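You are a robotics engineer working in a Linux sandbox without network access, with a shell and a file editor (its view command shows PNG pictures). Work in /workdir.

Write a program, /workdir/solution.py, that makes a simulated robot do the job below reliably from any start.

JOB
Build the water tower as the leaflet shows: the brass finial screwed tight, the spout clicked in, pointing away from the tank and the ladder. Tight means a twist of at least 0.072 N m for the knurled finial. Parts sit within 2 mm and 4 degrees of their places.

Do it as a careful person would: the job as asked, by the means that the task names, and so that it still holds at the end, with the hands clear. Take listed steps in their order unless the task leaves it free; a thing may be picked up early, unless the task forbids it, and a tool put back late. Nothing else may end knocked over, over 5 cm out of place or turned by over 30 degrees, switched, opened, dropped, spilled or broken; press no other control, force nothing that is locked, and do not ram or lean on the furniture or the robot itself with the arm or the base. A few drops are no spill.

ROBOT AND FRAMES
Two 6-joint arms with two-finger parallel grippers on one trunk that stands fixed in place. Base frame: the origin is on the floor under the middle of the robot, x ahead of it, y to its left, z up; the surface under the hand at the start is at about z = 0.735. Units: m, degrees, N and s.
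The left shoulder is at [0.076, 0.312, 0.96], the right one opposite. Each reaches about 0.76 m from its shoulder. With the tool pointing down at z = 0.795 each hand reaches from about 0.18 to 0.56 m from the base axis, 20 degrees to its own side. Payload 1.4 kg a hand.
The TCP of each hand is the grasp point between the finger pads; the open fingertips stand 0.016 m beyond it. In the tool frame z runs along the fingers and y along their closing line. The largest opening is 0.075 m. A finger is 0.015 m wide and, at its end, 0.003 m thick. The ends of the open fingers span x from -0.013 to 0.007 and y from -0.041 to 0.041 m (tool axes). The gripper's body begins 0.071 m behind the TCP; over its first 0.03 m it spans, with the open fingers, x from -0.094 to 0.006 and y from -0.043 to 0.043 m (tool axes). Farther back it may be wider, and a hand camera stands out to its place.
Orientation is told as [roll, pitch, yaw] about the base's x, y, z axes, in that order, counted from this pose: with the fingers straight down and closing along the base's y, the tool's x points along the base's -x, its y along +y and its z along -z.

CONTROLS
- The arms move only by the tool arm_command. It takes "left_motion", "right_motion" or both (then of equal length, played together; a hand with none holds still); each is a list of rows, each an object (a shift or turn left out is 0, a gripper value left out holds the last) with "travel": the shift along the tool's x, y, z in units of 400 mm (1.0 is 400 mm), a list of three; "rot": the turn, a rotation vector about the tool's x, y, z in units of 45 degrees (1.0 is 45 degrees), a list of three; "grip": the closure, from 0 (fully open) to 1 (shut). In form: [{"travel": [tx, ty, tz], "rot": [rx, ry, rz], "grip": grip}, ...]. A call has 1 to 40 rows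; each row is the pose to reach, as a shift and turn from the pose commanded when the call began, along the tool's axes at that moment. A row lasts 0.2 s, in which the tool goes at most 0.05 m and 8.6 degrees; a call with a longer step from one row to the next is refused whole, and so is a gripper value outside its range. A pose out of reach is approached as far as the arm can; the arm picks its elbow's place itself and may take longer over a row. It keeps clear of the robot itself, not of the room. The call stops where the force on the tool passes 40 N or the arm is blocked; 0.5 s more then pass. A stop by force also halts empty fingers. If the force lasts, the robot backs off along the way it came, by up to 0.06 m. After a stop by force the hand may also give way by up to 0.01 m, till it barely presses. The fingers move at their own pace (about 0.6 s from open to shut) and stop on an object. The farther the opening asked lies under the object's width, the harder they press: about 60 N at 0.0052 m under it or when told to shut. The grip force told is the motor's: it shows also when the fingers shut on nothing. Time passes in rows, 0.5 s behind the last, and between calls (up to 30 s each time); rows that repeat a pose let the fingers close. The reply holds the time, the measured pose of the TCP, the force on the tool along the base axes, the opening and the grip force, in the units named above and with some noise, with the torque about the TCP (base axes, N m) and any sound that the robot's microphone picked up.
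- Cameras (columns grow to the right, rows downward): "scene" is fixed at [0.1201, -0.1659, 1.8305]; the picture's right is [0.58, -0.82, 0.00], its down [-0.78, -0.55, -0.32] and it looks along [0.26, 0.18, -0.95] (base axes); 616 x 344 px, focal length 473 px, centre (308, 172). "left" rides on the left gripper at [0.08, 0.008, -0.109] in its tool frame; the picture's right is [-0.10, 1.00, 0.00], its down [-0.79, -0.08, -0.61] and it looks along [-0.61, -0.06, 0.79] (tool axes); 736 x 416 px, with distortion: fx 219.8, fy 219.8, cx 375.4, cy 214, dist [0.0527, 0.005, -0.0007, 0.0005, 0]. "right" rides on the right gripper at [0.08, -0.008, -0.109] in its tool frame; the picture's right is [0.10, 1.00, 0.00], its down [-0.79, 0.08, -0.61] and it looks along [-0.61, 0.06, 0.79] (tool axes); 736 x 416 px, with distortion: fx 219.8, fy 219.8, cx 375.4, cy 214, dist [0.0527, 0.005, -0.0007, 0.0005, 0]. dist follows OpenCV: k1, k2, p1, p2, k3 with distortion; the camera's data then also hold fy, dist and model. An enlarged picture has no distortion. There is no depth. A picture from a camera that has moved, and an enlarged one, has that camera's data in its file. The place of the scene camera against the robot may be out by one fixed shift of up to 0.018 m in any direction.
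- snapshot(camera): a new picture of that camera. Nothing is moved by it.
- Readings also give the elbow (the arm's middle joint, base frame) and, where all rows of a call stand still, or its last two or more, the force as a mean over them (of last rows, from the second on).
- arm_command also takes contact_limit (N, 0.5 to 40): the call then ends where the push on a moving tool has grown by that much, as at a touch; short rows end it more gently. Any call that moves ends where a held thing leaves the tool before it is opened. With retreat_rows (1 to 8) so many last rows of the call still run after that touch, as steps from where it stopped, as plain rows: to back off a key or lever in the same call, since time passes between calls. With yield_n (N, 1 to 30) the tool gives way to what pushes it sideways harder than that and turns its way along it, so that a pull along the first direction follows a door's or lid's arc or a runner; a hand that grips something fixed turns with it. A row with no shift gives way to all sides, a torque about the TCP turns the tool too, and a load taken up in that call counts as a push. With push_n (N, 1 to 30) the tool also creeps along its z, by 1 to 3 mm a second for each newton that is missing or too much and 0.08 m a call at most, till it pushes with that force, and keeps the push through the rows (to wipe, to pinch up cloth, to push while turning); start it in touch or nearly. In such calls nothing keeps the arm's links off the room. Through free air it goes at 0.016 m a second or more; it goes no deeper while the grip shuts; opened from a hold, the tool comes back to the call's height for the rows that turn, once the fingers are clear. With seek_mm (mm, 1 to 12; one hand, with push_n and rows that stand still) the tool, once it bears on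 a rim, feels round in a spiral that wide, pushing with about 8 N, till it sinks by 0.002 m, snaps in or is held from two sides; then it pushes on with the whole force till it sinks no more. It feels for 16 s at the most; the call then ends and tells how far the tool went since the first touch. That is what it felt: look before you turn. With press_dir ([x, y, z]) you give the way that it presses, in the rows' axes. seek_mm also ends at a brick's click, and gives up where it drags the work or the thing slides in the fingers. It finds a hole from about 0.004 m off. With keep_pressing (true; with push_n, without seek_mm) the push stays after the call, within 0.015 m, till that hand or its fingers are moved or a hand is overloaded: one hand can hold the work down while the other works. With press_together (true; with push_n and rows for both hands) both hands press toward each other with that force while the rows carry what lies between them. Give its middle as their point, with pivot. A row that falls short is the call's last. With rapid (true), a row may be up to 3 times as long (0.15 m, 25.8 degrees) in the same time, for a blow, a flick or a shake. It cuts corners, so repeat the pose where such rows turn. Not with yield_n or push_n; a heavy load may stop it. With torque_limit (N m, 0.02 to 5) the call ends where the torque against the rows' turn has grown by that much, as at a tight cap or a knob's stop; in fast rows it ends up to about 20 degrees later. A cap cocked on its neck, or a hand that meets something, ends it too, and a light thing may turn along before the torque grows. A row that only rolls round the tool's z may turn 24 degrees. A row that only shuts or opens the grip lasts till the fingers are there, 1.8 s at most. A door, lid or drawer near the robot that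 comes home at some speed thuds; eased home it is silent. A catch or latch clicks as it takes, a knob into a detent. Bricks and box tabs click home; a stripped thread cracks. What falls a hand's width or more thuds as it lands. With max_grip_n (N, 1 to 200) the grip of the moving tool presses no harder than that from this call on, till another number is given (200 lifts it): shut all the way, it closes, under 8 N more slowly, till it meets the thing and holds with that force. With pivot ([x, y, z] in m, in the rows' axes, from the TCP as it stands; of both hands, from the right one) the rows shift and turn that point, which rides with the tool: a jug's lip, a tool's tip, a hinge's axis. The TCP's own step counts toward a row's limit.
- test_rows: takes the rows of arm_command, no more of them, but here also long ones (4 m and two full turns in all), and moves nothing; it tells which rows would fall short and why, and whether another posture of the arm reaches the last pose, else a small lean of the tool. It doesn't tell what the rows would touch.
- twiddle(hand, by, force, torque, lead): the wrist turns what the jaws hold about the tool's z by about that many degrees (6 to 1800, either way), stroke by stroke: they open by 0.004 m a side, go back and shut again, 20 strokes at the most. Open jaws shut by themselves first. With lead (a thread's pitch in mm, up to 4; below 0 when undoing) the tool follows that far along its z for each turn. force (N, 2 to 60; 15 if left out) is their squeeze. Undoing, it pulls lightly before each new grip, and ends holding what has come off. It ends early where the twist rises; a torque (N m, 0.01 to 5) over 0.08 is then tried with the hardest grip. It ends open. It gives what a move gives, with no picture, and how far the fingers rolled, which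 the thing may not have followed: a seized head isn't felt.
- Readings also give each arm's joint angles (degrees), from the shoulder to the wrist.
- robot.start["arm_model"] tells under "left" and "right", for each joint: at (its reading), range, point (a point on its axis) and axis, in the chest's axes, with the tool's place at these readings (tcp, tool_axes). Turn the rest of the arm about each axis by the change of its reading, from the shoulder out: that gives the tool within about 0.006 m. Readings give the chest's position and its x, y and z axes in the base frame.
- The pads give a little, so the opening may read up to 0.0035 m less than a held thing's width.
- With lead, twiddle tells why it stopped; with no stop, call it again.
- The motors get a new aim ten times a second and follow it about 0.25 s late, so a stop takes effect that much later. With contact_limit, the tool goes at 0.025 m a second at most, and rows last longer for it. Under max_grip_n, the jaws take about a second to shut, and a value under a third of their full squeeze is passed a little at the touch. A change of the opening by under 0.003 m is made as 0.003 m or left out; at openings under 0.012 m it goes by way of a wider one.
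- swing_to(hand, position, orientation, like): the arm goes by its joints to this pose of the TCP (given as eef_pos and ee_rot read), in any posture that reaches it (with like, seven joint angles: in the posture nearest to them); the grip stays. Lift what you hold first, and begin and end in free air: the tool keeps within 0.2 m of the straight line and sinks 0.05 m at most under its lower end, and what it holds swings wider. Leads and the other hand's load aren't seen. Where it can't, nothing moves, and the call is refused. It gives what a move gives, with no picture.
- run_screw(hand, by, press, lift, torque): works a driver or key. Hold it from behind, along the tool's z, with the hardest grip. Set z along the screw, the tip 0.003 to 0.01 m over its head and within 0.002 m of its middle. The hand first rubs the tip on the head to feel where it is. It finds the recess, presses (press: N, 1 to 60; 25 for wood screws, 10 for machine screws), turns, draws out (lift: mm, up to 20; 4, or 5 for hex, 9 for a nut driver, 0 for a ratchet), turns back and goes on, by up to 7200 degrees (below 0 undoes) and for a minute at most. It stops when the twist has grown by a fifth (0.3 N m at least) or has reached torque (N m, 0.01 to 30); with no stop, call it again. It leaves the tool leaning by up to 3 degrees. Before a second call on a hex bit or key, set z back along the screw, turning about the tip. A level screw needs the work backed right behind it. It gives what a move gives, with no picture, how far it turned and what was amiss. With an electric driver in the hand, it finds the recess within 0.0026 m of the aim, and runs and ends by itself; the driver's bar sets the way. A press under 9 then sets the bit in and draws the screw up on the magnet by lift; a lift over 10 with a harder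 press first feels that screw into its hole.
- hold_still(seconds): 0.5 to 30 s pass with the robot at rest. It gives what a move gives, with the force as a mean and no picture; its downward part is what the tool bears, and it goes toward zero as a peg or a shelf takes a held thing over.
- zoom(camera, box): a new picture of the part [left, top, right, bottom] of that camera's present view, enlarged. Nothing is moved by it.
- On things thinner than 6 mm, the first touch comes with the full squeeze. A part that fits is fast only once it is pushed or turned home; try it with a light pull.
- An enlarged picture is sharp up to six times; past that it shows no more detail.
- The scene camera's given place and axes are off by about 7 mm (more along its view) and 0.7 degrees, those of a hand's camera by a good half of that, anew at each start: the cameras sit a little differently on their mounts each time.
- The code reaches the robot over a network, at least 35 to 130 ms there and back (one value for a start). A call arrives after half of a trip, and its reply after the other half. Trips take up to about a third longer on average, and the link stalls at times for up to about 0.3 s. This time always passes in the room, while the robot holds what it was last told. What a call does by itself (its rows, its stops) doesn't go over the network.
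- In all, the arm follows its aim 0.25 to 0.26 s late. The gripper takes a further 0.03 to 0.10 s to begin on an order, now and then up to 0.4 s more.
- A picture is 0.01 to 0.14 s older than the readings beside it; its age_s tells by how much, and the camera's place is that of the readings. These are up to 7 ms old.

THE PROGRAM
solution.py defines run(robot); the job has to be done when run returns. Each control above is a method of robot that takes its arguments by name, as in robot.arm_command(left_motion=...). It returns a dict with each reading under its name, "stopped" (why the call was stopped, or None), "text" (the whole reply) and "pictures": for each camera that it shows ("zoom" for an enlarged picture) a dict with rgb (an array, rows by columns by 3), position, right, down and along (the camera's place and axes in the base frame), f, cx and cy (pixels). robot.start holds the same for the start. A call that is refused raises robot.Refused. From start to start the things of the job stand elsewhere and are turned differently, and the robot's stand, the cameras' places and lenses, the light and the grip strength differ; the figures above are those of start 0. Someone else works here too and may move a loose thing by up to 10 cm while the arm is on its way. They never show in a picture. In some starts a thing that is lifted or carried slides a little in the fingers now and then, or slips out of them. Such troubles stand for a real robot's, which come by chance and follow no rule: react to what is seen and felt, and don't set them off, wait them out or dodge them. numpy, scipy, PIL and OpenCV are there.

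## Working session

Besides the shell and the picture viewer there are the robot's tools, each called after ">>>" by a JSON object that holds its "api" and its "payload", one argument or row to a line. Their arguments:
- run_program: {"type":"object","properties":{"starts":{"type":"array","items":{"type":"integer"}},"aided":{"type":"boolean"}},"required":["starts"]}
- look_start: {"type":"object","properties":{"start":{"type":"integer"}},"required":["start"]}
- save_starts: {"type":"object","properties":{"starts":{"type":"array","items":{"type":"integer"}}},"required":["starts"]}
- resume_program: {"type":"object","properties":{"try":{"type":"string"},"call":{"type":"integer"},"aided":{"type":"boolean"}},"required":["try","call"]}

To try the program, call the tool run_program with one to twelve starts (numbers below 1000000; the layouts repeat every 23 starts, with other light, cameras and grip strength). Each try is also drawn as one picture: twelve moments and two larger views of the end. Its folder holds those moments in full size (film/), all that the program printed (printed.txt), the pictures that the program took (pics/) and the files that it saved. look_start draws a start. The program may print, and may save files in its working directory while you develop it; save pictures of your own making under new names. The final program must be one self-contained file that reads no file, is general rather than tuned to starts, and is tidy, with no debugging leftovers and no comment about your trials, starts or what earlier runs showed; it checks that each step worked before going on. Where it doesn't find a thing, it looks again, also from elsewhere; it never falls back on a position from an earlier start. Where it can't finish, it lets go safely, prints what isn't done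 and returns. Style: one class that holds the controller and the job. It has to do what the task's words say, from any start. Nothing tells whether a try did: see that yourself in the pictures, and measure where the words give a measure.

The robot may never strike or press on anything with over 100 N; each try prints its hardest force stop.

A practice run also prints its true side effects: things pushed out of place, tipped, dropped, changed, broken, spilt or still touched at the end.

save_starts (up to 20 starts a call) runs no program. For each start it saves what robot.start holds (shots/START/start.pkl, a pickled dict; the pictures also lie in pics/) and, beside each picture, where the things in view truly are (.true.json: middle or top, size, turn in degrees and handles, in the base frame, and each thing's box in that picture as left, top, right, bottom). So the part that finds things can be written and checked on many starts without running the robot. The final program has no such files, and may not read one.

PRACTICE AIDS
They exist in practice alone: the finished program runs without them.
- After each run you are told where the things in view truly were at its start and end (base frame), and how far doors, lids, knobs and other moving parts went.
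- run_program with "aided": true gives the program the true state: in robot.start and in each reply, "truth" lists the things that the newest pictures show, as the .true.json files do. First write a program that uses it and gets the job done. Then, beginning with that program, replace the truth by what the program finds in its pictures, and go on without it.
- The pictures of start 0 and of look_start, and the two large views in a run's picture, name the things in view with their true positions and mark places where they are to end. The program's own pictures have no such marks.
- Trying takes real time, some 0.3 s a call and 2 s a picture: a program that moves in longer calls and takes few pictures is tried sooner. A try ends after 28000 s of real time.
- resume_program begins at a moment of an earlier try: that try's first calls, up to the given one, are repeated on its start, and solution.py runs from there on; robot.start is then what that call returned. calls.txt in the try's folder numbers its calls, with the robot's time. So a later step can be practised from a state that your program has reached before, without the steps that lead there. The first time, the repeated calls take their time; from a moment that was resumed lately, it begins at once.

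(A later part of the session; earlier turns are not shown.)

```bash
cd /workdir && cat src/g_find.py src/c_vision.py
```

```text
# ---------------------------------------------------------------- finding things by colour and outline

# Ranges of log(red / green), log(blue / green) and log(green), all relative to the blue board.
PAINTS = {"red": ((0.60, -0.70, -2.5), (1.50, -0.10, 0.3)), "brown": ((0.35, -0.70, -2.2), (0.80, -0.25, -0.4)),
          "tan": ((0.34, -0.80, -1.4), (0.62, -0.42, 0.5)), "yellow": ((0.20, -2.50, -1.0), (0.60, -0.70, 0.8)),
          "green": ((-0.12, -0.36, -1.5), (0.14, -0.10, -0.1)), "brass": ((0.15, -2.50, -1.8), (0.65, -0.52, 0.9)),
          "black": ((0.08, -0.26, -2.2), (0.32, 0.02, -0.45)), "grey": ((0.12, -0.40, -1.0), (0.34, -0.10, 0.5)),
          "white": ((0.10, -0.28, -0.5), (0.32, -0.05, 0.9))}


def bluish(colours):
    return np.abs(np.log(np.maximum(colours[..., 2], 1) / np.maximum(colours[..., 0], 1)) - 0.48) < 0.27


def locate_board(views, height):
    """Where the tower's rod stands in the robot's frame, from the blue in these pictures."""
    step = 6 * MM
    x, y = np.meshgrid(np.arange(0.0, 1.1, step), np.arange(-0.8, 0.8, step), indexing="ij")
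    points = np.stack([x, y, 0 * x + height], -1)
    blue = np.zeros(x.shape, bool)
    for view in views:
        local = carry(inv(view.eye), points)
        pixels = project(view, local)
        blue |= (local[..., 2] > 0.05) & in_picture(view, pixels) & bluish(sample(view.image, pixels))
    low, high = BOARD.corners.min(0), BOARD.corners.max(0)
    u, v = np.meshgrid(*(np.arange(low[k] - 8 * step, high[k] + 8 * step, step) for k in (0, 1)), indexing="ij")
    board = (u > low[0]) & (u < high[0]) & (v > low[1]) & (v < high[1])
    covered = ((np.abs(u) < 0.048) & (np.abs(v) < 0.075)) | ((u > 0.154) & (np.abs(v) < 0.211))
    template = np.where(board & ~covered, 1.0, -1.0).astype(np.float32)
    match = cv2.matchTemplate(blue.astype(np.float32), template, cv2.TM_CCORR)
    i, j = np.unravel_index(match.argmax(), match.shape)
    return np.array([x[i, j] - u[0, 0], y[i, j] - v[0, 0], height])


def board_tint(view, eye):
    """The board's colour in this picture, or None if too little of it shows."""
    points = np.mgrid[-0.15:0.15:0.012, -0.36:0.36:0.012, 0:1].reshape(3, -1).T
    local = carry(inv(eye), points)
    pixels = project(view, local)
    pixels = pixels[(local[:, 2] > 0.05) & in_picture(view, pixels)]
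    colours = sample(view.image, pixels[None])[0] if len(pixels) else np.zeros((0, 3))
    colours = colours[bluish(colours)]
    return np.median(colours, axis=0) if len(colours) > 60 else None


def painted(view, tint, paints):
    logs = np.log(np.maximum(view.image, 3) / tint).astype(np.float32)
    tones = np.dstack([logs[..., 0] - logs[..., 1], logs[..., 2] - logs[..., 1], logs[..., 1]])
    return np.any([cv2.inRange(tones, *PAINTS[paint]) > 0 for paint in paints], axis=0)


def on_plane(view, eye, pixels, height):
    """Where the pixels' rays meet a level plane; rays that miss it end far off."""
    rays = sight(view, pixels) @ eye[:3, :3].T
    reach = (height - eye[2, 3]) / np.minimum(rays[:, 2], -1e-6)
    return eye[:3, 3] + rays * np.where(reach > 0, np.minimum(reach, 9.0), 9.0)[:, None]


def ground(point):
    """Height of the board or the table under this point."""
    return 0.0 if point[0] > -0.168 and abs(point[1]) < 0.381 else -9 * MM


def unexplained(view, eye, mask, known, height):
    """The mask without the pixels that show known things or lie outside the work area."""
    out = np.zeros(mask.shape, bool)
    if len(rows):
        points = on_plane(view, eye, np.c_[columns, rows], height)
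        keep = np.flatnonzero((np.abs(points[:, 0] - 0.04) < 0.225 + height) & (np.abs(points[:, 1]) < 0.5))
        keep = keep[~hidden(on_plane(view, eye, np.c_[columns, rows][keep], 0.0), eye[:3, 3], known)]
        out[rows[keep], columns[keep]] = True
    return out


def colour_spots(view, eye, tint, part_kind, known):
    """Places of patches in the part's main colour, each with how far its size is from the part's."""
    height = carry(part_kind.rests[0], part_kind.body.middle)[2]
    mask = unexplained(view, eye, painted(view, tint, part_kind.paints[:1]), known, height)
    mask = cv2.morphologyEx(mask.astype(np.uint8), cv2.MORPH_OPEN, np.ones((3, 3), np.uint8))
    mask = cv2.morphologyEx(mask, cv2.MORPH_CLOSE, np.ones((5, 5), np.uint8))
    _, _, stats, centres = cv2.connectedComponentsWithStats(mask)
    spots = []
    for area, centre in zip(stats[1:, 4], centres[1:]):
        point = on_plane(view, eye, centre, height)[0]
        drawn = silhouette(view, eye, part_kind.body, shift(*point[:2]) @ part_kind.rests[0])
        ratio = area / max(drawn[0].sum(), 1)
        if 0.12 < ratio < 4:
            spots.append((point, abs(np.log(ratio / 0.8))))
    return spots


def silhouette(view, eye, body, frame, scale=1.0):
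    """A mask of the thing as the camera sees it, and the pixel of the mask's corner."""
    local = inv(eye) @ frame
    outlines = [np.clip(project(view, carry(local, p.corners)), -2000, 2000) * scale for p in body.pieces]
    corner = np.floor(np.vstack(outlines).min(0))
    size = np.ceil(np.vstack(outlines).max(0) - corner).astype(int) + 1
    mask = np.zeros(size[::-1], np.uint8)
    for points in outlines:
        cv2.fillConvexPoly(mask, cv2.convexHull(((points - corner) * 8).astype(np.int32)), 1, shift=3)
    return mask, corner


def likely_poses(view, eye, tint, part_kind, spot, known, count=5):
    """Resting poses near the spot whose silhouettes best cover the part's colours, with the share covered."""
    body = part_kind.body
    size = np.ptp(body.corners, axis=0).max() * view.f[0] / np.linalg.norm(spot - eye[:3, 3])
    scale, pad = min(1.0, 70 / size), 120
    colour = painted(view, tint, part_kind.paints)
    value = np.where(colour, 0.15, -1.0) + 0.85 * unexplained(view, eye, colour, known, spot[2])
    value = np.pad(cv2.resize(value.astype(np.float32), None, fx=scale, fy=scale, interpolation=cv2.INTER_AREA), pad,
                   constant_values=-0.3)
    reach, found = int(0.6 * size * scale) + 4, []
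    for rest in part_kind.rests:
        period = 360 // part_kind.symmetry if rest[2, 2] > 0.9 else 360
        for yaw in range(0, period, 15):
            frame = shift(spot[0], spot[1], ground(spot)) @ spin(EZ, yaw) @ rest
            mask, corner = silhouette(view, eye, body, frame, scale)
            left, top = np.maximum(corner.astype(int) + pad - reach, 0)
            window = value[top:top + mask.shape[0] + 2 * reach, left:left + mask.shape[1] + 2 * reach]
            if window.shape[0] < mask.shape[0] or window.shape[1] < mask.shape[1]:
                continue
            _, best, _, at = cv2.minMaxLoc(cv2.matchTemplate(window, mask.astype(np.float32), cv2.TM_CCORR))
            middle = carry(frame, body.middle)
            pixel = project(view, carry(inv(eye), middle)) + (np.add(at, (left, top)) - pad - corner) / scale
            moved_to = on_plane(view, eye, pixel, middle[2])[0]
            found.append((best, shift(*(moved_to - middle)) @ frame, 0.5 + 0.5 * best / mask.sum()))
    found.sort(key=lambda row: -row[0])
    return [(frame, share) for best, frame, share in found[:count] if best > 0.7 * found[0][0] and share > 0.55]


def sunk_in_base(part_kind, frame):
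    return depth_outside(BASE.pieces[0].planes, carry(frame, part_kind.skin)).min() < -3 * MM


def at_rest(part_kind, frame):
    """The pose that a part seen about here must have, standing in a holder or on a level face, and the doubt about it."""
    for centre, name in HOLDERS:
        held = least_spun(part_kind, shift(*np.multiply(centre, MM)), frame)
        if name == part_kind.name and np.linalg.norm(gap(frame, held) * (1, 1, 1, 0.05, 0.05, 0)) < 5 * MM:
            return held @ spin(EZ, 90 * round(heading((inv(held) @ frame)[:2, 0]) / 90)), spread(0.6, (0.7, 0.7, 2.5))
    ups = [(rest @ twin)[2, :3] for rest in part_kind.rests for twin in part_kind.twins]
    up = frame[:3, :3] @ max(ups, key=lambda direction: direction @ frame[2, :3])
    middle = pose(None, carry(frame, part_kind.body.middle))
    level = middle @ pose(rot(np.cross(up, EZ))) @ inv(middle) @ frame
    height = carry(level, part_kind.body.corners)[:, 2].min() - ground(middle[:3, 3])
    if angle(up, EZ) > 5 or abs(height) > 4 * MM:
        return frame, spread(2, 3)
    return shift(z=-height) @ level, spread((2.5, 2.5, 0.6), (0.7, 0.7, 4))


def fit_part(views, part_kind, frame, cov, blockers, tries=10):
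    """The fit of one part near this pose, with the pose that it gives."""
    found = fit(views, [(part_kind.body, frame)], carry(frame, part_kind.body.middle), cov, blockers, 320, tries)
    found.pose = found.motion @ frame
    return found
# ---------------------------------------------------------------- pictures

SWELLING = 0.5
FARTHEST = 60


def lens(picture):
    """A picture with its optics; 'eye' is the camera's pose as the robot reads it."""
    dist = picture.get("dist")
    axes = square_up(np.c_[picture["right"], picture["down"], picture["along"]])
    return SimpleNamespace(image=cv2.GaussianBlur(picture["rgb"].astype(np.float32), (0, 0), 0.6),
                           size=np.array(picture["rgb"].shape[1::-1]), eye=pose(axes, picture["position"]),
                           f=np.array([picture["f"], picture.get("fy", picture["f"])]),
                           centre=np.array([picture["cx"], picture["cy"]]) - 0.5,
                           dist=np.zeros(5) if dist is None else np.array(dist, float))


def project(view, points):
    """Pixels of points given in the camera's frame."""
    flat = points[..., :2] / np.maximum(points[..., 2:], 1e-4)
    if view.dist.any():
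        k1, k2, p1, p2, k3 = view.dist
        x, y = flat[..., 0], flat[..., 1]
        r2 = x * x + y * y
        gain = 1 + r2 * (k1 + r2 * (k2 + r2 * k3))
        flat = np.stack([x * gain + 2 * p1 * x * y + p2 * (r2 + 2 * x * x),
                         y * gain + p1 * (r2 + 2 * y * y) + 2 * p2 * x * y], -1)
    return flat * view.f + view.centre


def sight(view, pixels):
    """Directions of pixels in the camera's frame."""
    pixels = np.atleast_2d(pixels).astype(float)
    rays = np.c_[(pixels - view.centre) / view.f, np.ones(len(pixels))]
    for _ in range(25 if view.dist.any() else 0):
        rays[:, :2] += 0.6 * (pixels - project(view, rays)) / view.f
    return rays


def in_picture(view, pixels, border=0):
    return ((pixels >= border) & (pixels <= view.size - 1 - border)).all(-1)


def sample(image, pixels):
    grid = pixels.astype(np.float32)
    return cv2.remap(image, grid[..., 0], grid[..., 1], cv2.INTER_LINEAR, borderMode=cv2.BORDER_REPLICATE)


def outline(view, eye, things, blockers, limit=500, spacing=3.0):
    """Visible edge points of the things, each a (shape, pose), seen by a camera at 'eye'."""
    back = inv(eye)
    found = []
    for body, frame in things:
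        toward = carry(inv(frame), eye[:3, 3]) - body.points
        toward = unit(toward)
        one, other = (toward * body.one).sum(1), (toward * body.other).sum(1)
        rim = (one > 0) != (other > 0)
        keep = np.flatnonzero(rim | (body.crease & (np.minimum(one, other) > 0.05)))
        points = carry(frame, body.points[keep])
        local = carry(back, points)
        pixels = project(view, local)
        ahead = project(view, local + 1e-5 * body.tangents[keep] @ (back @ frame)[:3, :3].T) - pixels
        behind = np.where((one > other)[keep, None], body.other[keep], body.one[keep]) @ (back @ frame)[:3, :3].T
        normals = unit(ahead[:, ::-1] * (1, -1))
        normals *= np.where(((project(view, local + 1e-5 * behind) - pixels) * normals).sum(1) < 0, -1, 1)[:, None]
        length = np.linalg.norm(ahead, axis=1) * body.lengths[keep] / 1e-5
        seen = (local[:, 2] > 0.02) & in_picture(view, pixels, 3)
        found.append([a[seen] for a in (points, pixels, normals, length, rim[keep], body.paints[keep])])
    columns = [np.concatenate(c) for c in zip(*found)]
    for step, hide in ((max(spacing, columns[3].sum() / limit / 2.5), True), (None, False)):
        step = step or max(spacing, columns[3].sum() / limit)
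        count = np.floor(np.cumsum(np.minimum(columns[3], step)) / step + 1e-6)
        columns[3] = np.maximum(columns[3], step)
        columns = [c[np.diff(count, prepend=0) > 0] for c in columns]
        if hide:
            seen = ~hidden(columns[0], eye[:3, 3], [(b, f, 0.0) for b, f in things] + list(blockers))
            columns = [c[seen] for c in columns]
    return SimpleNamespace(points=columns[0], pixels=columns[1], normals=columns[2], rim=columns[4], paints=columns[5])


def edge_rates(view, eye, edges, centre):
    """How far each edge point moves along its normal, in pixels, per step about 'centre' and per pixel of swelling."""
    local = carry(inv(eye), edges.points)
    grad = np.stack([((project(view, local + 1e-6 * axis) - edges.pixels) * edges.normals).sum(1) / 1e-6
                     for axis in eye[:3, :3]], 1)
    return np.c_[grad, np.cross(edges.points - centre, grad), edges.rim]


def edge_candidates(view, edges, reach):
    """Offsets and strengths of the picture's edges along each point's normal."""
    offsets = np.arange(-reach - 4, reach + 5, dtype=float)
    line = edges.pixels[:, None] + offsets[None, :, None] * edges.normals[:, None]
    side = 1.5 * (edges.normals[:, ::-1] * (1, -1))[:, None]
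    left, middle, right = (sample(view.image, line + k * side) for k in (-1, 0, 1))
    colours = (left + middle + right) / 3
    across = np.linalg.norm(colours[:, 2:] - colours[:, :-2], axis=2) / 2
    along = np.linalg.norm(left - right, axis=2)[:, 1:-1] / 3
    level = 0.012 * colours[:, 1:-1].sum(2) + 2.0
    before, here, after = across[:, 2:-4], across[:, 3:-3], across[:, 4:-2]
    strength = here ** 2 / (here ** 2 + level[:, 3:-3] ** 2 + 9 * along[:, 3:-3] ** 2)
    strength *= (here > before) & (here >= after) & in_picture(view, line[:, 4:-4], 1)
    where = offsets[4:-4] + np.clip((after - before) / np.maximum(2 * (2 * here - before - after), 1e-6), -0.5, 0.5)
    best = np.argsort(-strength, axis=1)[:, :min(12, strength.shape[1])]
    return np.take_along_axis(where, best, 1), np.take_along_axis(strength, best, 1)


def settle(rates, where, strength, prior, start, widths):
    """Refines a step so that the points fall on picture edges; prior is (information, mean)."""
    step = start
    for width in widths:
        miss = where - (rates @ step)[:, None]
        likely = strength * np.exp(-0.5 * (miss / width) ** 2)
        share = likely / (likely.sum(1, keepdims=True) + 0.15)
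        weight = share.sum(1) / max(width, 0.7) ** 2
        aim = (share * where).sum(1) / np.maximum(share.sum(1), 1e-9)
        info = rates.T @ (rates * weight[:, None])
        step = np.linalg.solve(info + prior[0], rates.T @ (weight * aim) + prior[0] @ prior[1])
    hit = (strength * np.exp(-0.5 * ((where - (rates @ step)[:, None]) / widths[-1]) ** 2)).max(1)
    off = step - prior[1]
    return step, info, hit, np.log(hit + 0.15).sum() - 0.5 * off @ prior[0] @ off


def search(rates, where, strength, prior, reach, rng):
    """The best step found from many random starts under the prior."""
    grid = np.arange(-reach, reach + 1)
    width = max(1.5, reach / 12)
    table = np.log(0.15 + (strength[..., None] * np.exp(-0.5 * ((where[..., None] - grid) / width) ** 2)).max(1))
    rows = np.arange(len(rates))
    root = np.linalg.cholesky(np.linalg.inv(prior[0]))

    def scores(steps):
        index = np.clip(np.rint(steps @ rates.T).astype(int) + reach, 0, 2 * reach)
        off = steps - prior[1]
        return table[rows, index].sum(1) - 0.5 * ((off @ prior[0]) * off).sum(1)

    steps = prior[1] + rng.standard_normal((1500, 7)) * rng.uniform(0.2, 1.3, (1500, 1)) @ root.T
    for scale in (0.3, 0.12):
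        steps = steps[np.argsort(-scores(steps))[:24]]
        steps = np.vstack([steps, np.repeat(steps, 40, 0) + scale * rng.standard_normal((960, 7)) @ root.T])
    steps = np.vstack([steps[np.argsort(-scores(steps))[:48:4]], prior[1]])
    widths = np.geomspace(1.5 * width, 1.0, 7)
    return max((settle(rates, where, strength, prior, s, widths) for s in steps), key=lambda r: r[3])[0]


def fit_from(start, doubt, views, things, centre, cov, blockers, limit, rng):
    """One fit, searching first within 'doubt' of the step 'start'."""
    home = pose(None, centre)
    frame = nudge(home, start)
    known = block_diag(np.linalg.inv(cov), SWELLING ** -2)
    for stage in range(4):
        placed = [(body, frame @ inv(home) @ at) for body, at in things]
        seen = [(view, eye, outline(view, eye, placed, blockers, limit)) for view, eye in views]
        seen = [(view, edges, edge_rates(view, eye, edges, frame[:3, 3])) for view, eye, edges in seen if len(edges.points) > 3]
        if not seen:
            return SimpleNamespace(motion=np.eye(4), info=np.zeros((6, 6)), share=0.0, count=0, cov=cov,
                                   step=np.zeros(6), score=0.0)
        scatters = [2.5 * np.sqrt(((rates[:, :6] @ doubt) * rates[:, :6]).sum(1).max()) for _, _, rates in seen]
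        if stage == 0:
            seen = [s for s, scatter in zip(seen, scatters) if scatter <= max(2 * FARTHEST, min(scatters))]
        reach = max(6, int(min(max(scatters), FARTHEST)) // 3 ** stage)
        rates = np.vstack([rates for _, _, rates in seen])
        where, strength = map(np.vstack, zip(*(edge_candidates(view, edges, reach) for view, edges, _ in seen)))
        if stage == 0:
            step = search(rates, where, strength, (block_diag(np.linalg.inv(doubt), SWELLING ** -2), np.zeros(7)), reach, rng)
        else:
            step, info, hit, _ = settle(rates, where, strength, (known, np.r_[gap(frame, home), 0]), np.zeros(7),
                                        (3, 2.2, 1.6, 1.2, 1, 1) if stage == 1 else (1.3, 1, 0.8, 0.8, 0.8))
        frame = nudge(frame, step[:6])
    info *= min(1.0, 60 / max(hit.sum(), 1))
    info = info[:6, :6] - np.outer(info[6, :6], info[6, :6]) / (info[6, 6] + known[6, 6])
    step = gap(home, frame)
    return SimpleNamespace(motion=frame @ inv(home), info=info, share=float((hit > 0.25).mean()), count=len(hit),
                           cov=np.linalg.inv(info + known[:6, :6]), step=step,
                           score=hit.mean() - 0.05 * np.log1p(step @ known[:6, :6] @ step / 6))


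def fit(views, things, centre, cov, blockers=(), limit=450, tries=10):
    """Finds the common step of the things about 'centre' that lays their edges on those in the pictures.

    views: (picture, camera pose) pairs; cov: covariance of the step beforehand. While the match is poor, the search
    begins anew, farther and farther out. Outlines may look a little swollen or shrunk, which is fitted too. Gives the
    motion (a pose), the information that the pictures add, the share of edge points matched and their number.
    """
    rng = np.random.default_rng(0)
    best = fit_from(np.zeros(6), cov, views, things, centre, cov, blockers, limit, rng)
    for attempt in range(1, tries):
        if best.count < 25 or best.share > 0.88 - 0.02 * attempt and best.share > 0.7:
            break
        # Poor matches are searched for farther out; the others, also round the best one so far.
        wider = cov * (1 + attempt ** 2 / 6 * (best.share < 0.62))
        middle, doubt = (np.zeros(6), wider) if attempt % 2 else (best.step, wider / 3)
        start = middle + 0.6 * np.linalg.cholesky(doubt) @ rng.standard_normal(6)
        found = fit_from(start, doubt, views, things, centre, cov, blockers, limit, rng)
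        best = found if found.score > best.score and found.count > 0.6 * best.count else best
    return best
```

```bash
cd /workdir && cat src/b_shape.py debug.py drv.py build.py dev.py t20.py offline.py
```

```text
# ---------------------------------------------------------------- shapes
# A piece is a convex solid (with optional convex pockets) and its edges. Sizes are given in millimetres.

def piece(planes, corners, edges, paint, pockets=()):
    corners = np.asarray(corners, float)
    middle = (corners.min(0) + corners.max(0)) / 2
    return SimpleNamespace(planes=np.asarray(planes, float), corners=corners, edges=edges, paint=paint,
                           pockets=list(pockets), middle=middle,
                           radius=np.linalg.norm(corners - middle, axis=1).max())


def hull(points, paint, drawn=True):
    """Convex hull of the points. An edge is (start, end, one face's normal, the other's, is a crease)."""
    points = np.asarray(points, float) * MM
    solid = ConvexHull(points)
    edges = []
    for i, others in enumerate(solid.neighbors if drawn else []):
        for j in others[others > i]:
            one, other = solid.equations[i, :3], solid.equations[j, :3]
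            if one @ other < 0.99999:
                a, b = np.intersect1d(solid.simplices[i], solid.simplices[j])
                edges.append((points[a], points[b], one, other, one @ other < 0.8))
    return piece(np.unique(solid.equations.round(8), axis=0), points[solid.vertices], edges, paint)


def block(x, y, z, paint, pockets=(), drawn=True):
    """A box over these ranges (a single number is a width about zero), with pockets sunk into its top."""
    spans = [(-s / 2, s / 2) if np.isscalar(s) else s for s in (x, y, z)]
    out = hull(list(itertools.product(*spans)), paint, drawn)
    top = spans[2][1]
    for px, py, wx, wy, floor in pockets:
        ranges = (px - wx / 2, px + wx / 2), (py - wy / 2, py + wy / 2)
        out.pockets.append(block(*ranges, (floor - 0.3, top + 1), paint, drawn=False).planes)
        for a, b, one, other, _ in block(*ranges, (floor, top), paint).edges:
            if max(one[2], other[2]) > 0.5:
                out.edges.append((a, b, EZ, EZ, True))
            elif min(one[2], other[2]) < -0.5 and floor > spans[2][0] - 0.01:
                wall = -(one if abs(one[2]) < 0.5 else other)
                out.edges.append((a, b, wall, wall, True))
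    return out


def turned(profile, paint, sides=32, frame=None):
    """Pieces of a body of revolution about z; the profile lists (radius, height) from the foot up."""
    profile = np.array([(0, profile[0][1]), *profile, (0, profile[-1][1])], float)
    turns = np.arange(sides + 1) * 2 * np.pi / sides
    rays = np.c_[np.cos(turns), np.sin(turns), 0 * turns] * 2 / (1 + np.cos(np.pi / sides))
    slopes = unit(np.diff(profile, axis=0)[:, ::-1] * (1, -1))
    faces = [unit(rays[:-1] + rays[1:]) * s[0] + EZ * s[1] for s in slopes]
    rings = [rays * r + EZ * z for r, z in profile]
    pieces, edges = [], []
    for k in range(1, len(profile) - 1):
        crease = slopes[k - 1] @ slopes[k] < 0.8
        edges += [(rings[k][i] * MM, rings[k][i + 1] * MM, faces[k - 1][i], faces[k][i], crease) for i in range(sides)]
        if profile[k + 1, 1] != profile[k, 1]:
            edges += [(rings[k][i] * MM, rings[k + 1][i] * MM, faces[k][i - 1], faces[k][i], False) for i in range(sides)]
            pieces.append(hull(np.vstack([rings[k], rings[k + 1]]), paint, drawn=False))
    pieces[0].edges = edges
    return pieces if frame is None else [moved(p, frame) for p in pieces]


def tube(start, end, radii, paint):
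    axis = np.subtract(end, start).astype(float)
    across = unit(np.cross(axis, EY if abs(unit(axis)[1]) < 0.9 else EX))
    frame = pose(np.c_[across, np.cross(unit(axis), across), unit(axis)], np.multiply(start, MM))
    return turned([(radii[0], 0), (radii[-1], np.linalg.norm(axis))], paint, 16, frame)


def moved(part, frame):
    def planes(p):
        normals = p[:, :3] @ frame[:3, :3].T
        return np.c_[normals, p[:, 3] - normals @ frame[:3, 3]]
    edges = [(carry(frame, a), carry(frame, b), frame[:3, :3] @ m, frame[:3, :3] @ n, crease)
             for a, b, m, n, crease in part.edges]
    return piece(planes(part.planes), carry(frame, part.corners), edges, part.paint, map(planes, part.pockets))


def ring(radius, height, sides=16):
    """Edges of a circle drawn on an upward face."""
    turns = np.arange(sides + 1) * 2 * np.pi / sides
    points = np.c_[radius * np.cos(turns), radius * np.sin(turns), height + 0 * turns] * MM
    return [(a, b, EZ, EZ, True) for a, b in zip(points, points[1:])]


def shape(pieces, marks=(), spacing=1.0):
    """A thing's pieces together with points spaced along all its edges."""
    rows, paints = [], []
    for edges, paint in [(p.edges, p.paint) for p in pieces] + [(marks, "any")]:
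        for a, b, one, other, crease in edges:
            length = np.linalg.norm(b - a)
            count = max(1, min(int(length / (spacing * MM)), 90))
            along = (np.arange(count)[:, None] + 0.5) / count
            rest = np.r_[unit(b - a), one, other, crease, length / count]
            rows.append(np.c_[a + along * (b - a), np.tile(rest, (count, 1))])
            paints += [paint] * count
    rows = np.vstack(rows)
    corners = np.vstack([p.corners for p in pieces])
    return SimpleNamespace(pieces=pieces, points=rows[:, :3], tangents=rows[:, 3:6], one=rows[:, 6:9],
                           other=rows[:, 9:12], crease=rows[:, 12] > 0, lengths=rows[:, 13],
                           paints=np.array(paints), corners=corners, middle=(corners.min(0) + corners.max(0)) / 2)


def skin(body):
    """Points spread over a shape's edges and flat tops, for clearance checks."""
    points = [body.corners, body.points]
    for part in body.pieces:
        low, high = part.corners.min(0), part.corners.max(0)
        grid = np.mgrid[low[0]:high[0]:5 * MM, low[1]:high[1]:5 * MM].reshape(2, -1).T
        for height in (low[2], high[2]):
            layer = np.c_[grid, np.full(len(grid), height)]
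            points.append(layer[depth_outside(part.planes, layer) < 1e-6])
    points = np.vstack(points)
    return points[np.unique(np.floor(points / (3 * MM)), axis=0, return_index=True)[1]]


def depth_outside(planes, points):
    """A lower bound on the distance of points from a convex solid; negative inside."""
    return (points @ planes[:, :3].T + planes[:, 3]).max(-1)


def span_inside(planes, eye, rays, shrink=0.0):
    """The stretch of each ray (0 at the eye, 1 at its end) that lies inside a convex solid."""
    start = planes[:, :3] @ eye + planes[:, 3] + shrink
    rate = rays @ planes[:, :3].T
    rate[np.abs(rate) < 1e-12] = 1e-12
    hits = -start / rate
    return np.where(rate < 0, hits, 0).max(1), np.minimum(np.where(rate > 0, hits, 1).min(1), 1)


def hidden(points, eye, things):
    """Which points are hidden from the eye by the things, each a (shape, pose, margin)."""
    out = np.zeros(len(points), bool)
    for body, frame, margin in things:
        back = inv(frame)
        origin = carry(back, eye)
        rays = carry(back, points) - origin
        squares = (rays ** 2).sum(1)
        for part in body.pieces:
            toward = part.middle - origin
            reach = np.clip(rays @ toward / squares, 0, 1)
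            near = toward @ toward - 2 * reach * (rays @ toward) + reach ** 2 * squares
            near = np.flatnonzero(~out & (near < (part.radius + margin) ** 2))
            if len(near):
                enter, leave = span_inside(part.planes, origin, rays[near], 0.06 * MM - margin)
                blocked = enter < leave
                for pocket in part.pockets:
                    first, last = span_inside(pocket, origin, rays[near], -0.1 * MM - margin)
                    blocked &= ~((first <= enter) & (last >= leave))
                out[near[blocked]] = True
    return out
from dev import *
import dev, traceback
from offline import desc, true_pose
LOG=[]
class Tap:
    "records the robot's calls"
    def __init__(s,robot): s.r=robot; s.start=robot.start; s.Refused=robot.Refused; s.n=0; s.last=robot.start; s.pics=0
    def __getattr__(s,name):
        def call(**kw):
            r=getattr(s.r,name)(**kw); s.n+=1
            if name in('snapshot','zoom'): s.pics+=1
            else: s.last=r
            if r.get('truth'): s.truth=r['truth']
            for l in r['text'].split('\n'):
                if any(w in l.lower() for w in('sound','click','thud','crack','hear','out of reach')): print('   SOUND',s.n,l[:200])
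            return r
        return call
_fit=dev.fit
CUR=SimpleNamespace(b=None,k=0,f=None)
def say(*a):
    CUR.f.write(f'[{CUR.b.robot.n}] '+' '.join(str(x) for x in a)+'\n'); CUR.f.flush()
def tapfit(views,things,centre,cov,blockers=(),*a,**kw):
    f=_fit(views,things,centre,cov,blockers,*a,**kw)
    if CUR.b is not None:
        who=[fr.name for fr in traceback.extract_stack()[:-1] if fr.name!='fit_part' and not fr.name.startswith('<')][-1]
        say('  fit',who,f'{f.share:.2f}/{f.count}',(f.step/U6).round(1),'sd',(np.sqrt(np.diag(f.cov))/U6).round(1))
        if who not in('look','identify') or (who=='look')==(f.share<0.65):
          for v,e in views:
            im=draw(v,e,[(b,f.motion@p) for b,p in things],blockers)
            cv2.putText(im,f'{f.share:.2f}',(3,34),0,0.5,(0,255,255),1)
            CUR.k+=1; cv2.imwrite(f'fits/{CUR.b.robot.n:04d}_{CUR.k:03d}_{who}.jpg',im,[1,88])
    return f
dev.fit=tapfit
def ps(T): return f"({T[0,3]*1000:.1f},{T[1,3]*1000:.1f},{T[2,3]*1000:.1f};t{angle(T[:3,2],EZ):.1f},y{heading(T[:3,0]):.1f})"
class Dbg(TowerBuilder):
    def __init__(s,robot):
        os.makedirs('fits',exist_ok=True); os.makedirs('states',exist_ok=True); CUR.f=open('log.txt','w')
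        if 'arm_model' in robot.start and robot.start['clock']==0 or not os.path.exists('/workdir/resume.pkl'):
            super().__init__(Tap(robot))
        else:
            s.__dict__.update(pickle.load(open('/workdir/resume.pkl','rb'))); s.robot=Tap(robot); s.robot.n=s.calls
            for p in s.parts:
                p.kind=KINDS[p.kind]
            s.__dict__.setdefault('clicked',False); s.troubles=(RuntimeError,ValueError,cv2.error,robot.Refused); s.__dict__.setdefault('berth',0.025); s.setbacks=0
            for p in s.parts: p.__dict__.setdefault('last_pose',None)
            for h in s.hands.values(): h.__dict__.setdefault('sure',True)
        CUR.b=s
    def save(s,tag):
        d={k:v for k,v in s.__dict__.items() if k not in('robot','troubles')}; d['calls']=s.robot.n
        for p in s.parts: p.kind=p.kind.name
        pickle.dump(d,open(f'states/{s.robot.n:04d}_{tag}.pkl','wb'))
        for p in s.parts: p.kind=KINDS[p.kind]
    def play(s,hand,aims,**kw):
        who=[fr.name for fr in traceback.extract_stack()[:-1] if fr.name not in('glide','play') and not fr.name.startswith('<')][-1]
        try: return super().play(hand,aims,**kw)
        finally:
            LOG.append((hand.name,backward(hand.links,hand.aim[None])[0],hand.q,hand.force,hand.torque))
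            say(who,hand.name[0],f'n{len(aims)} lag',(gap(hand.aim,hand.read)/U6).round(1),'F',hand.force,f'w{hand.width*1000:.1f}',('part '+ps(s.held_pose(hand))) if hand.part else 'tcp '+str((s.tool(hand)[:3,3]/MM).round(1)))
    def plan(s,part,relays=False):
        t=time.time(); r=super().plan(part,relays)
        if not relays: say('PLAN',part.kind.name,r[0].name,'put' if r[0].part else 'take',desc(r[2]),ps(r[1].pose),f'w{r[3]*1000:.0f} {time.time()-t:.1f}s')
        return r
    def report(s,tag):
        print(tag,'calls',s.robot.n,'pics',s.robot.pics,'clock',s.robot.last['clock'],'O',(-s.stand[:3,3]).round(3))
        print(' '.join(f'{p.kind.name}'+('*' if p.fitted else '')+('?' if p.pose is None else ps(p.pose)) for p in s.parts))
    def advance(s,part):
        s.save(part.kind.name); s.moves=getattr(s,'moves',0)+1
        try: super().advance(part)
        except RuntimeError as e:
            say('SETBACK',part.kind.name,e,[f.name for f in traceback.extract_tb(e.__traceback__)][1:]); print(f'[{s.robot.n}]',part.kind.name,end=' ')
            s.setbacks=getattr(s,'setbacks',0)+1
            if s.setbacks>LIMIT[0]: raise KeyError('too many setbacks: '+str(e))
            raise
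    def slide_in(s,*a,**k): s.tries=getattr(s,'tries',0)+1; return super().slide_in(*a,**k)
    def install(s,part):
        s.tries=s.moves=0; n=s.robot.n
        try: super().install(part)
        finally: s.__dict__.setdefault('story',[]).append(f'{part.kind.name}:{s.moves}m/{s.tries}t@{s.robot.n}')
    def stroke(s,hand,tools,squeeze):
        r=super().stroke(hand,tools,squeeze); say('STROKE',f'z{s.named("finial").pose[2,3]/MM:.2f}',len(tools),squeeze,r); return r
LIMIT=[5]
def drive(robot,cls=None,upto=11):
    b=(cls or Dbg)(robot)
    try:
        if not hasattr(b,'calls'): b.survey()
        for p in b.parts[:upto]:
            if not p.fitted: b.install(p)
        b.save('built')
        b.clear_hands()
    except Exception: traceback.print_exc(limit=-3,file=sys.stdout)
    b.save('end'); print(*getattr(b,'story',[])); b.report('end')
import sys; sys.path.insert(0,'/workdir')
from debug import *
def run(robot): drive(robot)
import glob,os
def source():
    out=''
    for f in sorted(glob.glob('/workdir/src/*.py')):
        t=open(f).read().strip('\n')+'\n'
        out+=('' if not out else '\n' if t.startswith(' ') or '00_head' in last else '\n\n')+t; last=f
    return out
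if __name__=='__main__': open('/workdir/solution.py','w').write(source())
import glob, pickle, sys, os, time, json
from build import source
import linecache
_S=source(); linecache.cache['<all>']=(len(_S),None,_S.splitlines(True),'<all>'); exec(compile(_S,'<all>','exec'),globals())
from mont import mont
np.set_printoptions(precision=3,suppress=True,linewidth=170)
def draw(view,eye,things,blockers=(),scale=1,col=(0,255,0),im=None,crop=None,gamma=0.75):
    if im is None:
        im=(255*(np.clip(view.image[...,::-1],0,255)/255)**gamma).astype(np.uint8)
        im=cv2.resize(im,None,fx=scale,fy=scale,interpolation=cv2.INTER_CUBIC)
    e=outline(view,eye,things,blockers,limit=1500,spacing=5/scale)
    for u in e.pixels:
        c=(u+0.5)*scale-0.5
        if scale>1: cv2.circle(im,(int(round(c[0]*16)),int(round(c[1]*16))),12,col,-1,cv2.LINE_AA,4)
        else: im[int(round(c[1])),int(round(c[0]))]=col
    if crop is not None and len(e.pixels):
        lo=np.maximum((e.pixels.min(0)-crop)*scale,0).astype(int); hi=((e.pixels.max(0)+crop)*scale).astype(int)
        im=im[lo[1]:hi[1],lo[0]:hi[0]]
    return im
def fitcam(views,eye,things,cov,blockers=(),**kw):
    f=fit([(v,eye) for v in views],things,eye[:3,3],cov,blockers,**kw)
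    return inv(f.motion)@eye,f
def ortho(view,eye,frame,xr,yr,res,grid=10,gamma=0.7):
    "rectified picture of plane z=0 of frame; mm"
    xs=np.arange(xr[0],xr[1],res);ys=np.arange(yr[0],yr[1],res)
    X,Y=np.meshgrid(xs,ys); P=np.stack([X,Y,0*X],-1)*MM
    im=sample(view.image,project(view,carry(inv(eye)@frame,P)))
    im=(255*(np.clip(im[...,::-1],0,255)/255)**gamma).astype(np.uint8).copy()
    o=im.copy()
    for g in range(int(np.ceil(xr[0]/grid))*grid,int(xr[1]),grid):
        c=int(round((g-xr[0])/res)); cv2.line(o,(c,0),(c,len(ys)),(255,255,255),1); cv2.putText(im,str(g),(c+1,10),0,0.33,(0,0,255),1)
    for g in range(int(np.ceil(yr[0]/grid))*grid,int(yr[1]),grid):
        c=int(round((g-yr[0])/res)); cv2.line(o,(0,c),(len(xs),c),(255,255,255),1); cv2.putText(im,str(g),(1,c-1),0,0.33,(0,0,255),1)
    return cv2.addWeighted(im,0.72,o,0.28,0)
from scipy.spatial import cKDTree
def bundle(build,par,free,views,eyes,covs=None,iters=5,blockers=None,verbose=True,share=None):
    """build(par)->things. views: list of lists of pictures sharing an eye. Fits params and the eyes."""
    par=dict(par); eyes=[e.copy() for e in eyes]; eyes0=[e.copy() for e in eyes]
    for it in range(iters):
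        TH=build(par); ALT=[build({**par,k:par[k]+0.05}) for k in free]
        n=len(free); N=n+6*len(eyes); H=np.eye(N)*1e-6; g=np.zeros(N); H[:n,:n]+=np.eye(n)*0.5; ss=[]
        for j,(vs,eye) in enumerate(zip(views,eyes)):
            bl=blockers(j,eye) if blockers else ()
            for v in vs:
                th,alt=(TH[v.key],[a[v.key] for a in ALT]) if isinstance(TH,dict) else (TH,ALT)
                e=outline(v,eye,th,bl,limit=900,spacing=2)
                if len(e.points)<5: continue
                w,s=edge_candidates(v,e,8)
                wd=max(0.8,3*0.6**it)
                lk=s*np.exp(-0.5*(w/wd)**2); k=lk.argmax(1); r=w[np.arange(len(k)),k]; wt=lk.max(1)
                Jm=np.zeros((len(r),N)); Jm[:,n+6*j:n+6*j+6]=-edge_rates(v,eye,e,eye[:3,3])[:,:6]
                P0=np.vstack([carry(f,b.points) for b,f in th]); idx=cKDTree(P0).query(e.points)[1]
                for a,t2 in enumerate(alt):
                    P1=np.vstack([carry(f,b.points) for b,f in t2])
                    if len(P1)==len(P0): Q=P1[idx]
                    else:
                        T0=np.vstack([b.tangents@f[:3,:3].T for b,f in th])[idx]; T1=np.vstack([b.tangents@f[:3,:3].T for b,f in t2])
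                        i2=cKDTree(np.c_[P1,np.abs(T1)*0.005]).query(np.c_[e.points,np.abs(T0)*0.005])[1]; Q=P1[i2]
                        d=Q-e.points; Q=Q-T0*(d*T0).sum(1)[:,None]
                    Jm[:,a]=((project(v,carry(inv(eye),Q))-e.pixels)*e.normals).sum(1)/0.05
                H+=Jm.T@(Jm*wt[:,None]); g+=Jm.T@(wt*r); ss.append((round(float((wt>0.25).mean()),2),round(float(np.sqrt((wt*r*r).sum()/wt.sum())),2)))
            c=spread(8,3) if covs is None else covs[j]
            sl=slice(n+6*j,n+6*j+6); K=np.linalg.inv(c); H[sl,sl]+=K; g[sl]+=K@gap(eye,eyes0[j])
        d=np.linalg.solve(H,g); C=np.linalg.inv(H)
        for a,k in enumerate(free): par[k]+=d[a]
        eyes=[nudge(e,d[n+6*j:n+6*j+6]) for j,e in enumerate(eyes)]
    if verbose:
        print(' '.join(f'{k}={par[k]:.2f}({np.sqrt(C[a,a]):.2f})' for a,k in enumerate(free))); print(ss)
    return par,eyes
U6=np.array([MM,MM,MM,DEG,DEG,DEG])
NAMES={'boarded pipe shaft':'shaft','timber leg':'leg','plank deck':'deck','stave tank':'tank','conical roof':'roof','ladder':'ladder','knurled finial':'finial','filler spout':'spout'}
def truth_of(i):
    t={}
    for c in ('scene','left','right'):
        for th in json.load(open(f'/workdir/shots/{i}/pics/000_{c}.true.json'))['things']:
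            if th['name'] in NAMES: t[(NAMES[th['name']],tuple(th['centre']))]=th
    lad=[c for (n,c) in t if n=='ladder'][0]
    O=np.array([lad[0]+0.055,lad[1]-0.3,0.744])
    return O,[(n,np.array(c)-O,th['yaw'],th['tilt']) for (n,c),th in t.items()]
from debug import *
def load(f):
    b=TowerBuilder.__new__(TowerBuilder); b.__dict__.update(pickle.load(open(f,'rb')))
    for p in b.parts: p.kind=KINDS[p.kind]
    return b
if __name__=='__main__':
  for f,hn,foot,lag,F in [('0515_plan_roof','right',shift(0,0,.156)@spin(EZ,15),[7.9,4.8,10.2,1.5,-2.2,-.1],[1.4,-.1,8.6]),
                        ('0515_plan_roof','right',shift(0,0,.156)@spin(EZ,15),[2.9,2,6.5,.7,-1,-.3],[-.8,-.7,4.5]),
                        ('0272_plan_leg','left',shift(-.021,.023,.012),[5.7,-1.5,6.3,0,-1.5,.5],[-2.8,-1.1,6.7]),
                        ('0272_plan_leg','left',shift(-.021,.023,.012),[3,0,5.7,-.1,-1.5,.4],[-5.7,4.8,7.3]),
                        ('0097_plan_shaft','right',shift(0,0,.012)@spin(EZ,-90),[1.8,-.7,5.8,-.5,-1,-.5],[-11,-1.7,10.2]),
                        ('0375_plan_deck','right',shift(-.027,-.216,0)@spin(EZ,-165),[-.7,1,3.8,.1,.5,0],[-.9,.5,10.8])]:
    b=load(f'runs/013_start8/states/{f}.pkl'); h=b.hands[hn]
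    q=b.joints(h,foot@inv(h.hold)); T,P,A=forward(h.links,q); T,P,A=T[0],P[0],A[0]
    J=np.c_[np.cross(A,T[:3,3]-P),A].T
    dq=np.linalg.solve(J,np.array(lag)*U6); ft=(T@h.hold)[:3,3]
    Jf=np.cross(A,ft-P).T
    print(f,desc(T),'dq',(dq/DEG).round(2),'tau',(Jf.T@F).round(2))
    print('   ',*[ (lambda d:(d/d[2]).round(2))(Jf@(np.array([1,1,1,r,r,r])*(Jf.T@EZ))) for r in (1,2,4,8)])
from dev import *
def true_pose(n,c,yaw,tilt):
    P=shift(*c)@spin(EZ,yaw)
    if n=='spout': return shift(z=max(0,0.006-c[2]) if c[0]>-0.165 else 0)@P@shift(0.0155,0.022)@pose(np.c_[EZ,-EX,-EY])
    if n=='finial': return settled(KINDS[n],P@shift(0,0.0125)@pose(np.c_[EX,EZ,-EY]))
    z=-0.009 if c[2]<0.025 and n=='shaft' else 0
    return shift(c[0],c[1],z)@spin(EZ,yaw+(90 if n=='deck' else 0))
def make(i):
    s=pickle.load(open(f'shots/{i}/start.pkl','rb')); O,T=truth_of(i)
    b=TowerBuilder(SimpleNamespace(start=s,Refused=KeyError)); b.stand=shift(*-O)
    for n,c,y,t in T:
        if n not in('leg','ladder'): b.named(n).pose=true_pose(n,c,y,t)
    for h in b.hands.values():
        side=1 if h.name=='left' else -1
        h.q=backward(h.links,(shift(0.25,side*0.47,1.0)@leaning(side*40,15))[None])[0]
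    return b
def desc(T):
    az=heading(np.cross(T[:3,1],EZ)); a=np.array([np.cos(az*DEG),np.sin(az*DEG),0])
    return f"az{az:.0f}/t{np.arctan2(T[:3,2]@a,-T[2,2])/DEG:.0f}"+(f"/l{np.arcsin(T[2,1])/DEG:.0f}" if abs(T[2,1])>0.05 else '')
def simulate(b,only=None):
    out=[]
    for p in b.parts:
        t=time.time(); s=''
        if only is None or p.kind.name in only:
          try:
            for k in range(5):
                h,st,T,w=b.plan(p); h.part=p; h.hold=inv(T)@p.pose; h.span=w
                h2,st,T2,w=b.plan(p); h.part=None; p.pose=T2@h.hold
                s+=f" {h.name[0]}:{desc(T)}>{desc(T2)}"+(f" w{w*1000:.0f}" if p.kind.name in('ladder','spout') else '')+(f" h{inv(h.hold)[2,3]*1000:.0f}" if st.seat else f"@{st.pose[0,3]*1000:.0f},{st.pose[1,3]*1000:.0f}")
                if st.seat: break
          except RuntimeError as e: s+=' FAIL '+str(e)
          out.append(f"{p.kind.name}{s} ({time.time()-t:.0f}s)")
        for h in b.hands.values(): h.part=None
        p.pose=b.seat_of(p) if p.kind.name!='leg' or p.pose[2,3]<0.004 else p.pose; p.fitted=True
    return out
if __name__=='__main__':
    for i in eval(sys.argv[1]):
        b=make(i); print(i,-b.stand[:2,3],' | '.join(simulate(b,sys.argv[2:] or None)),flush=True)
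```

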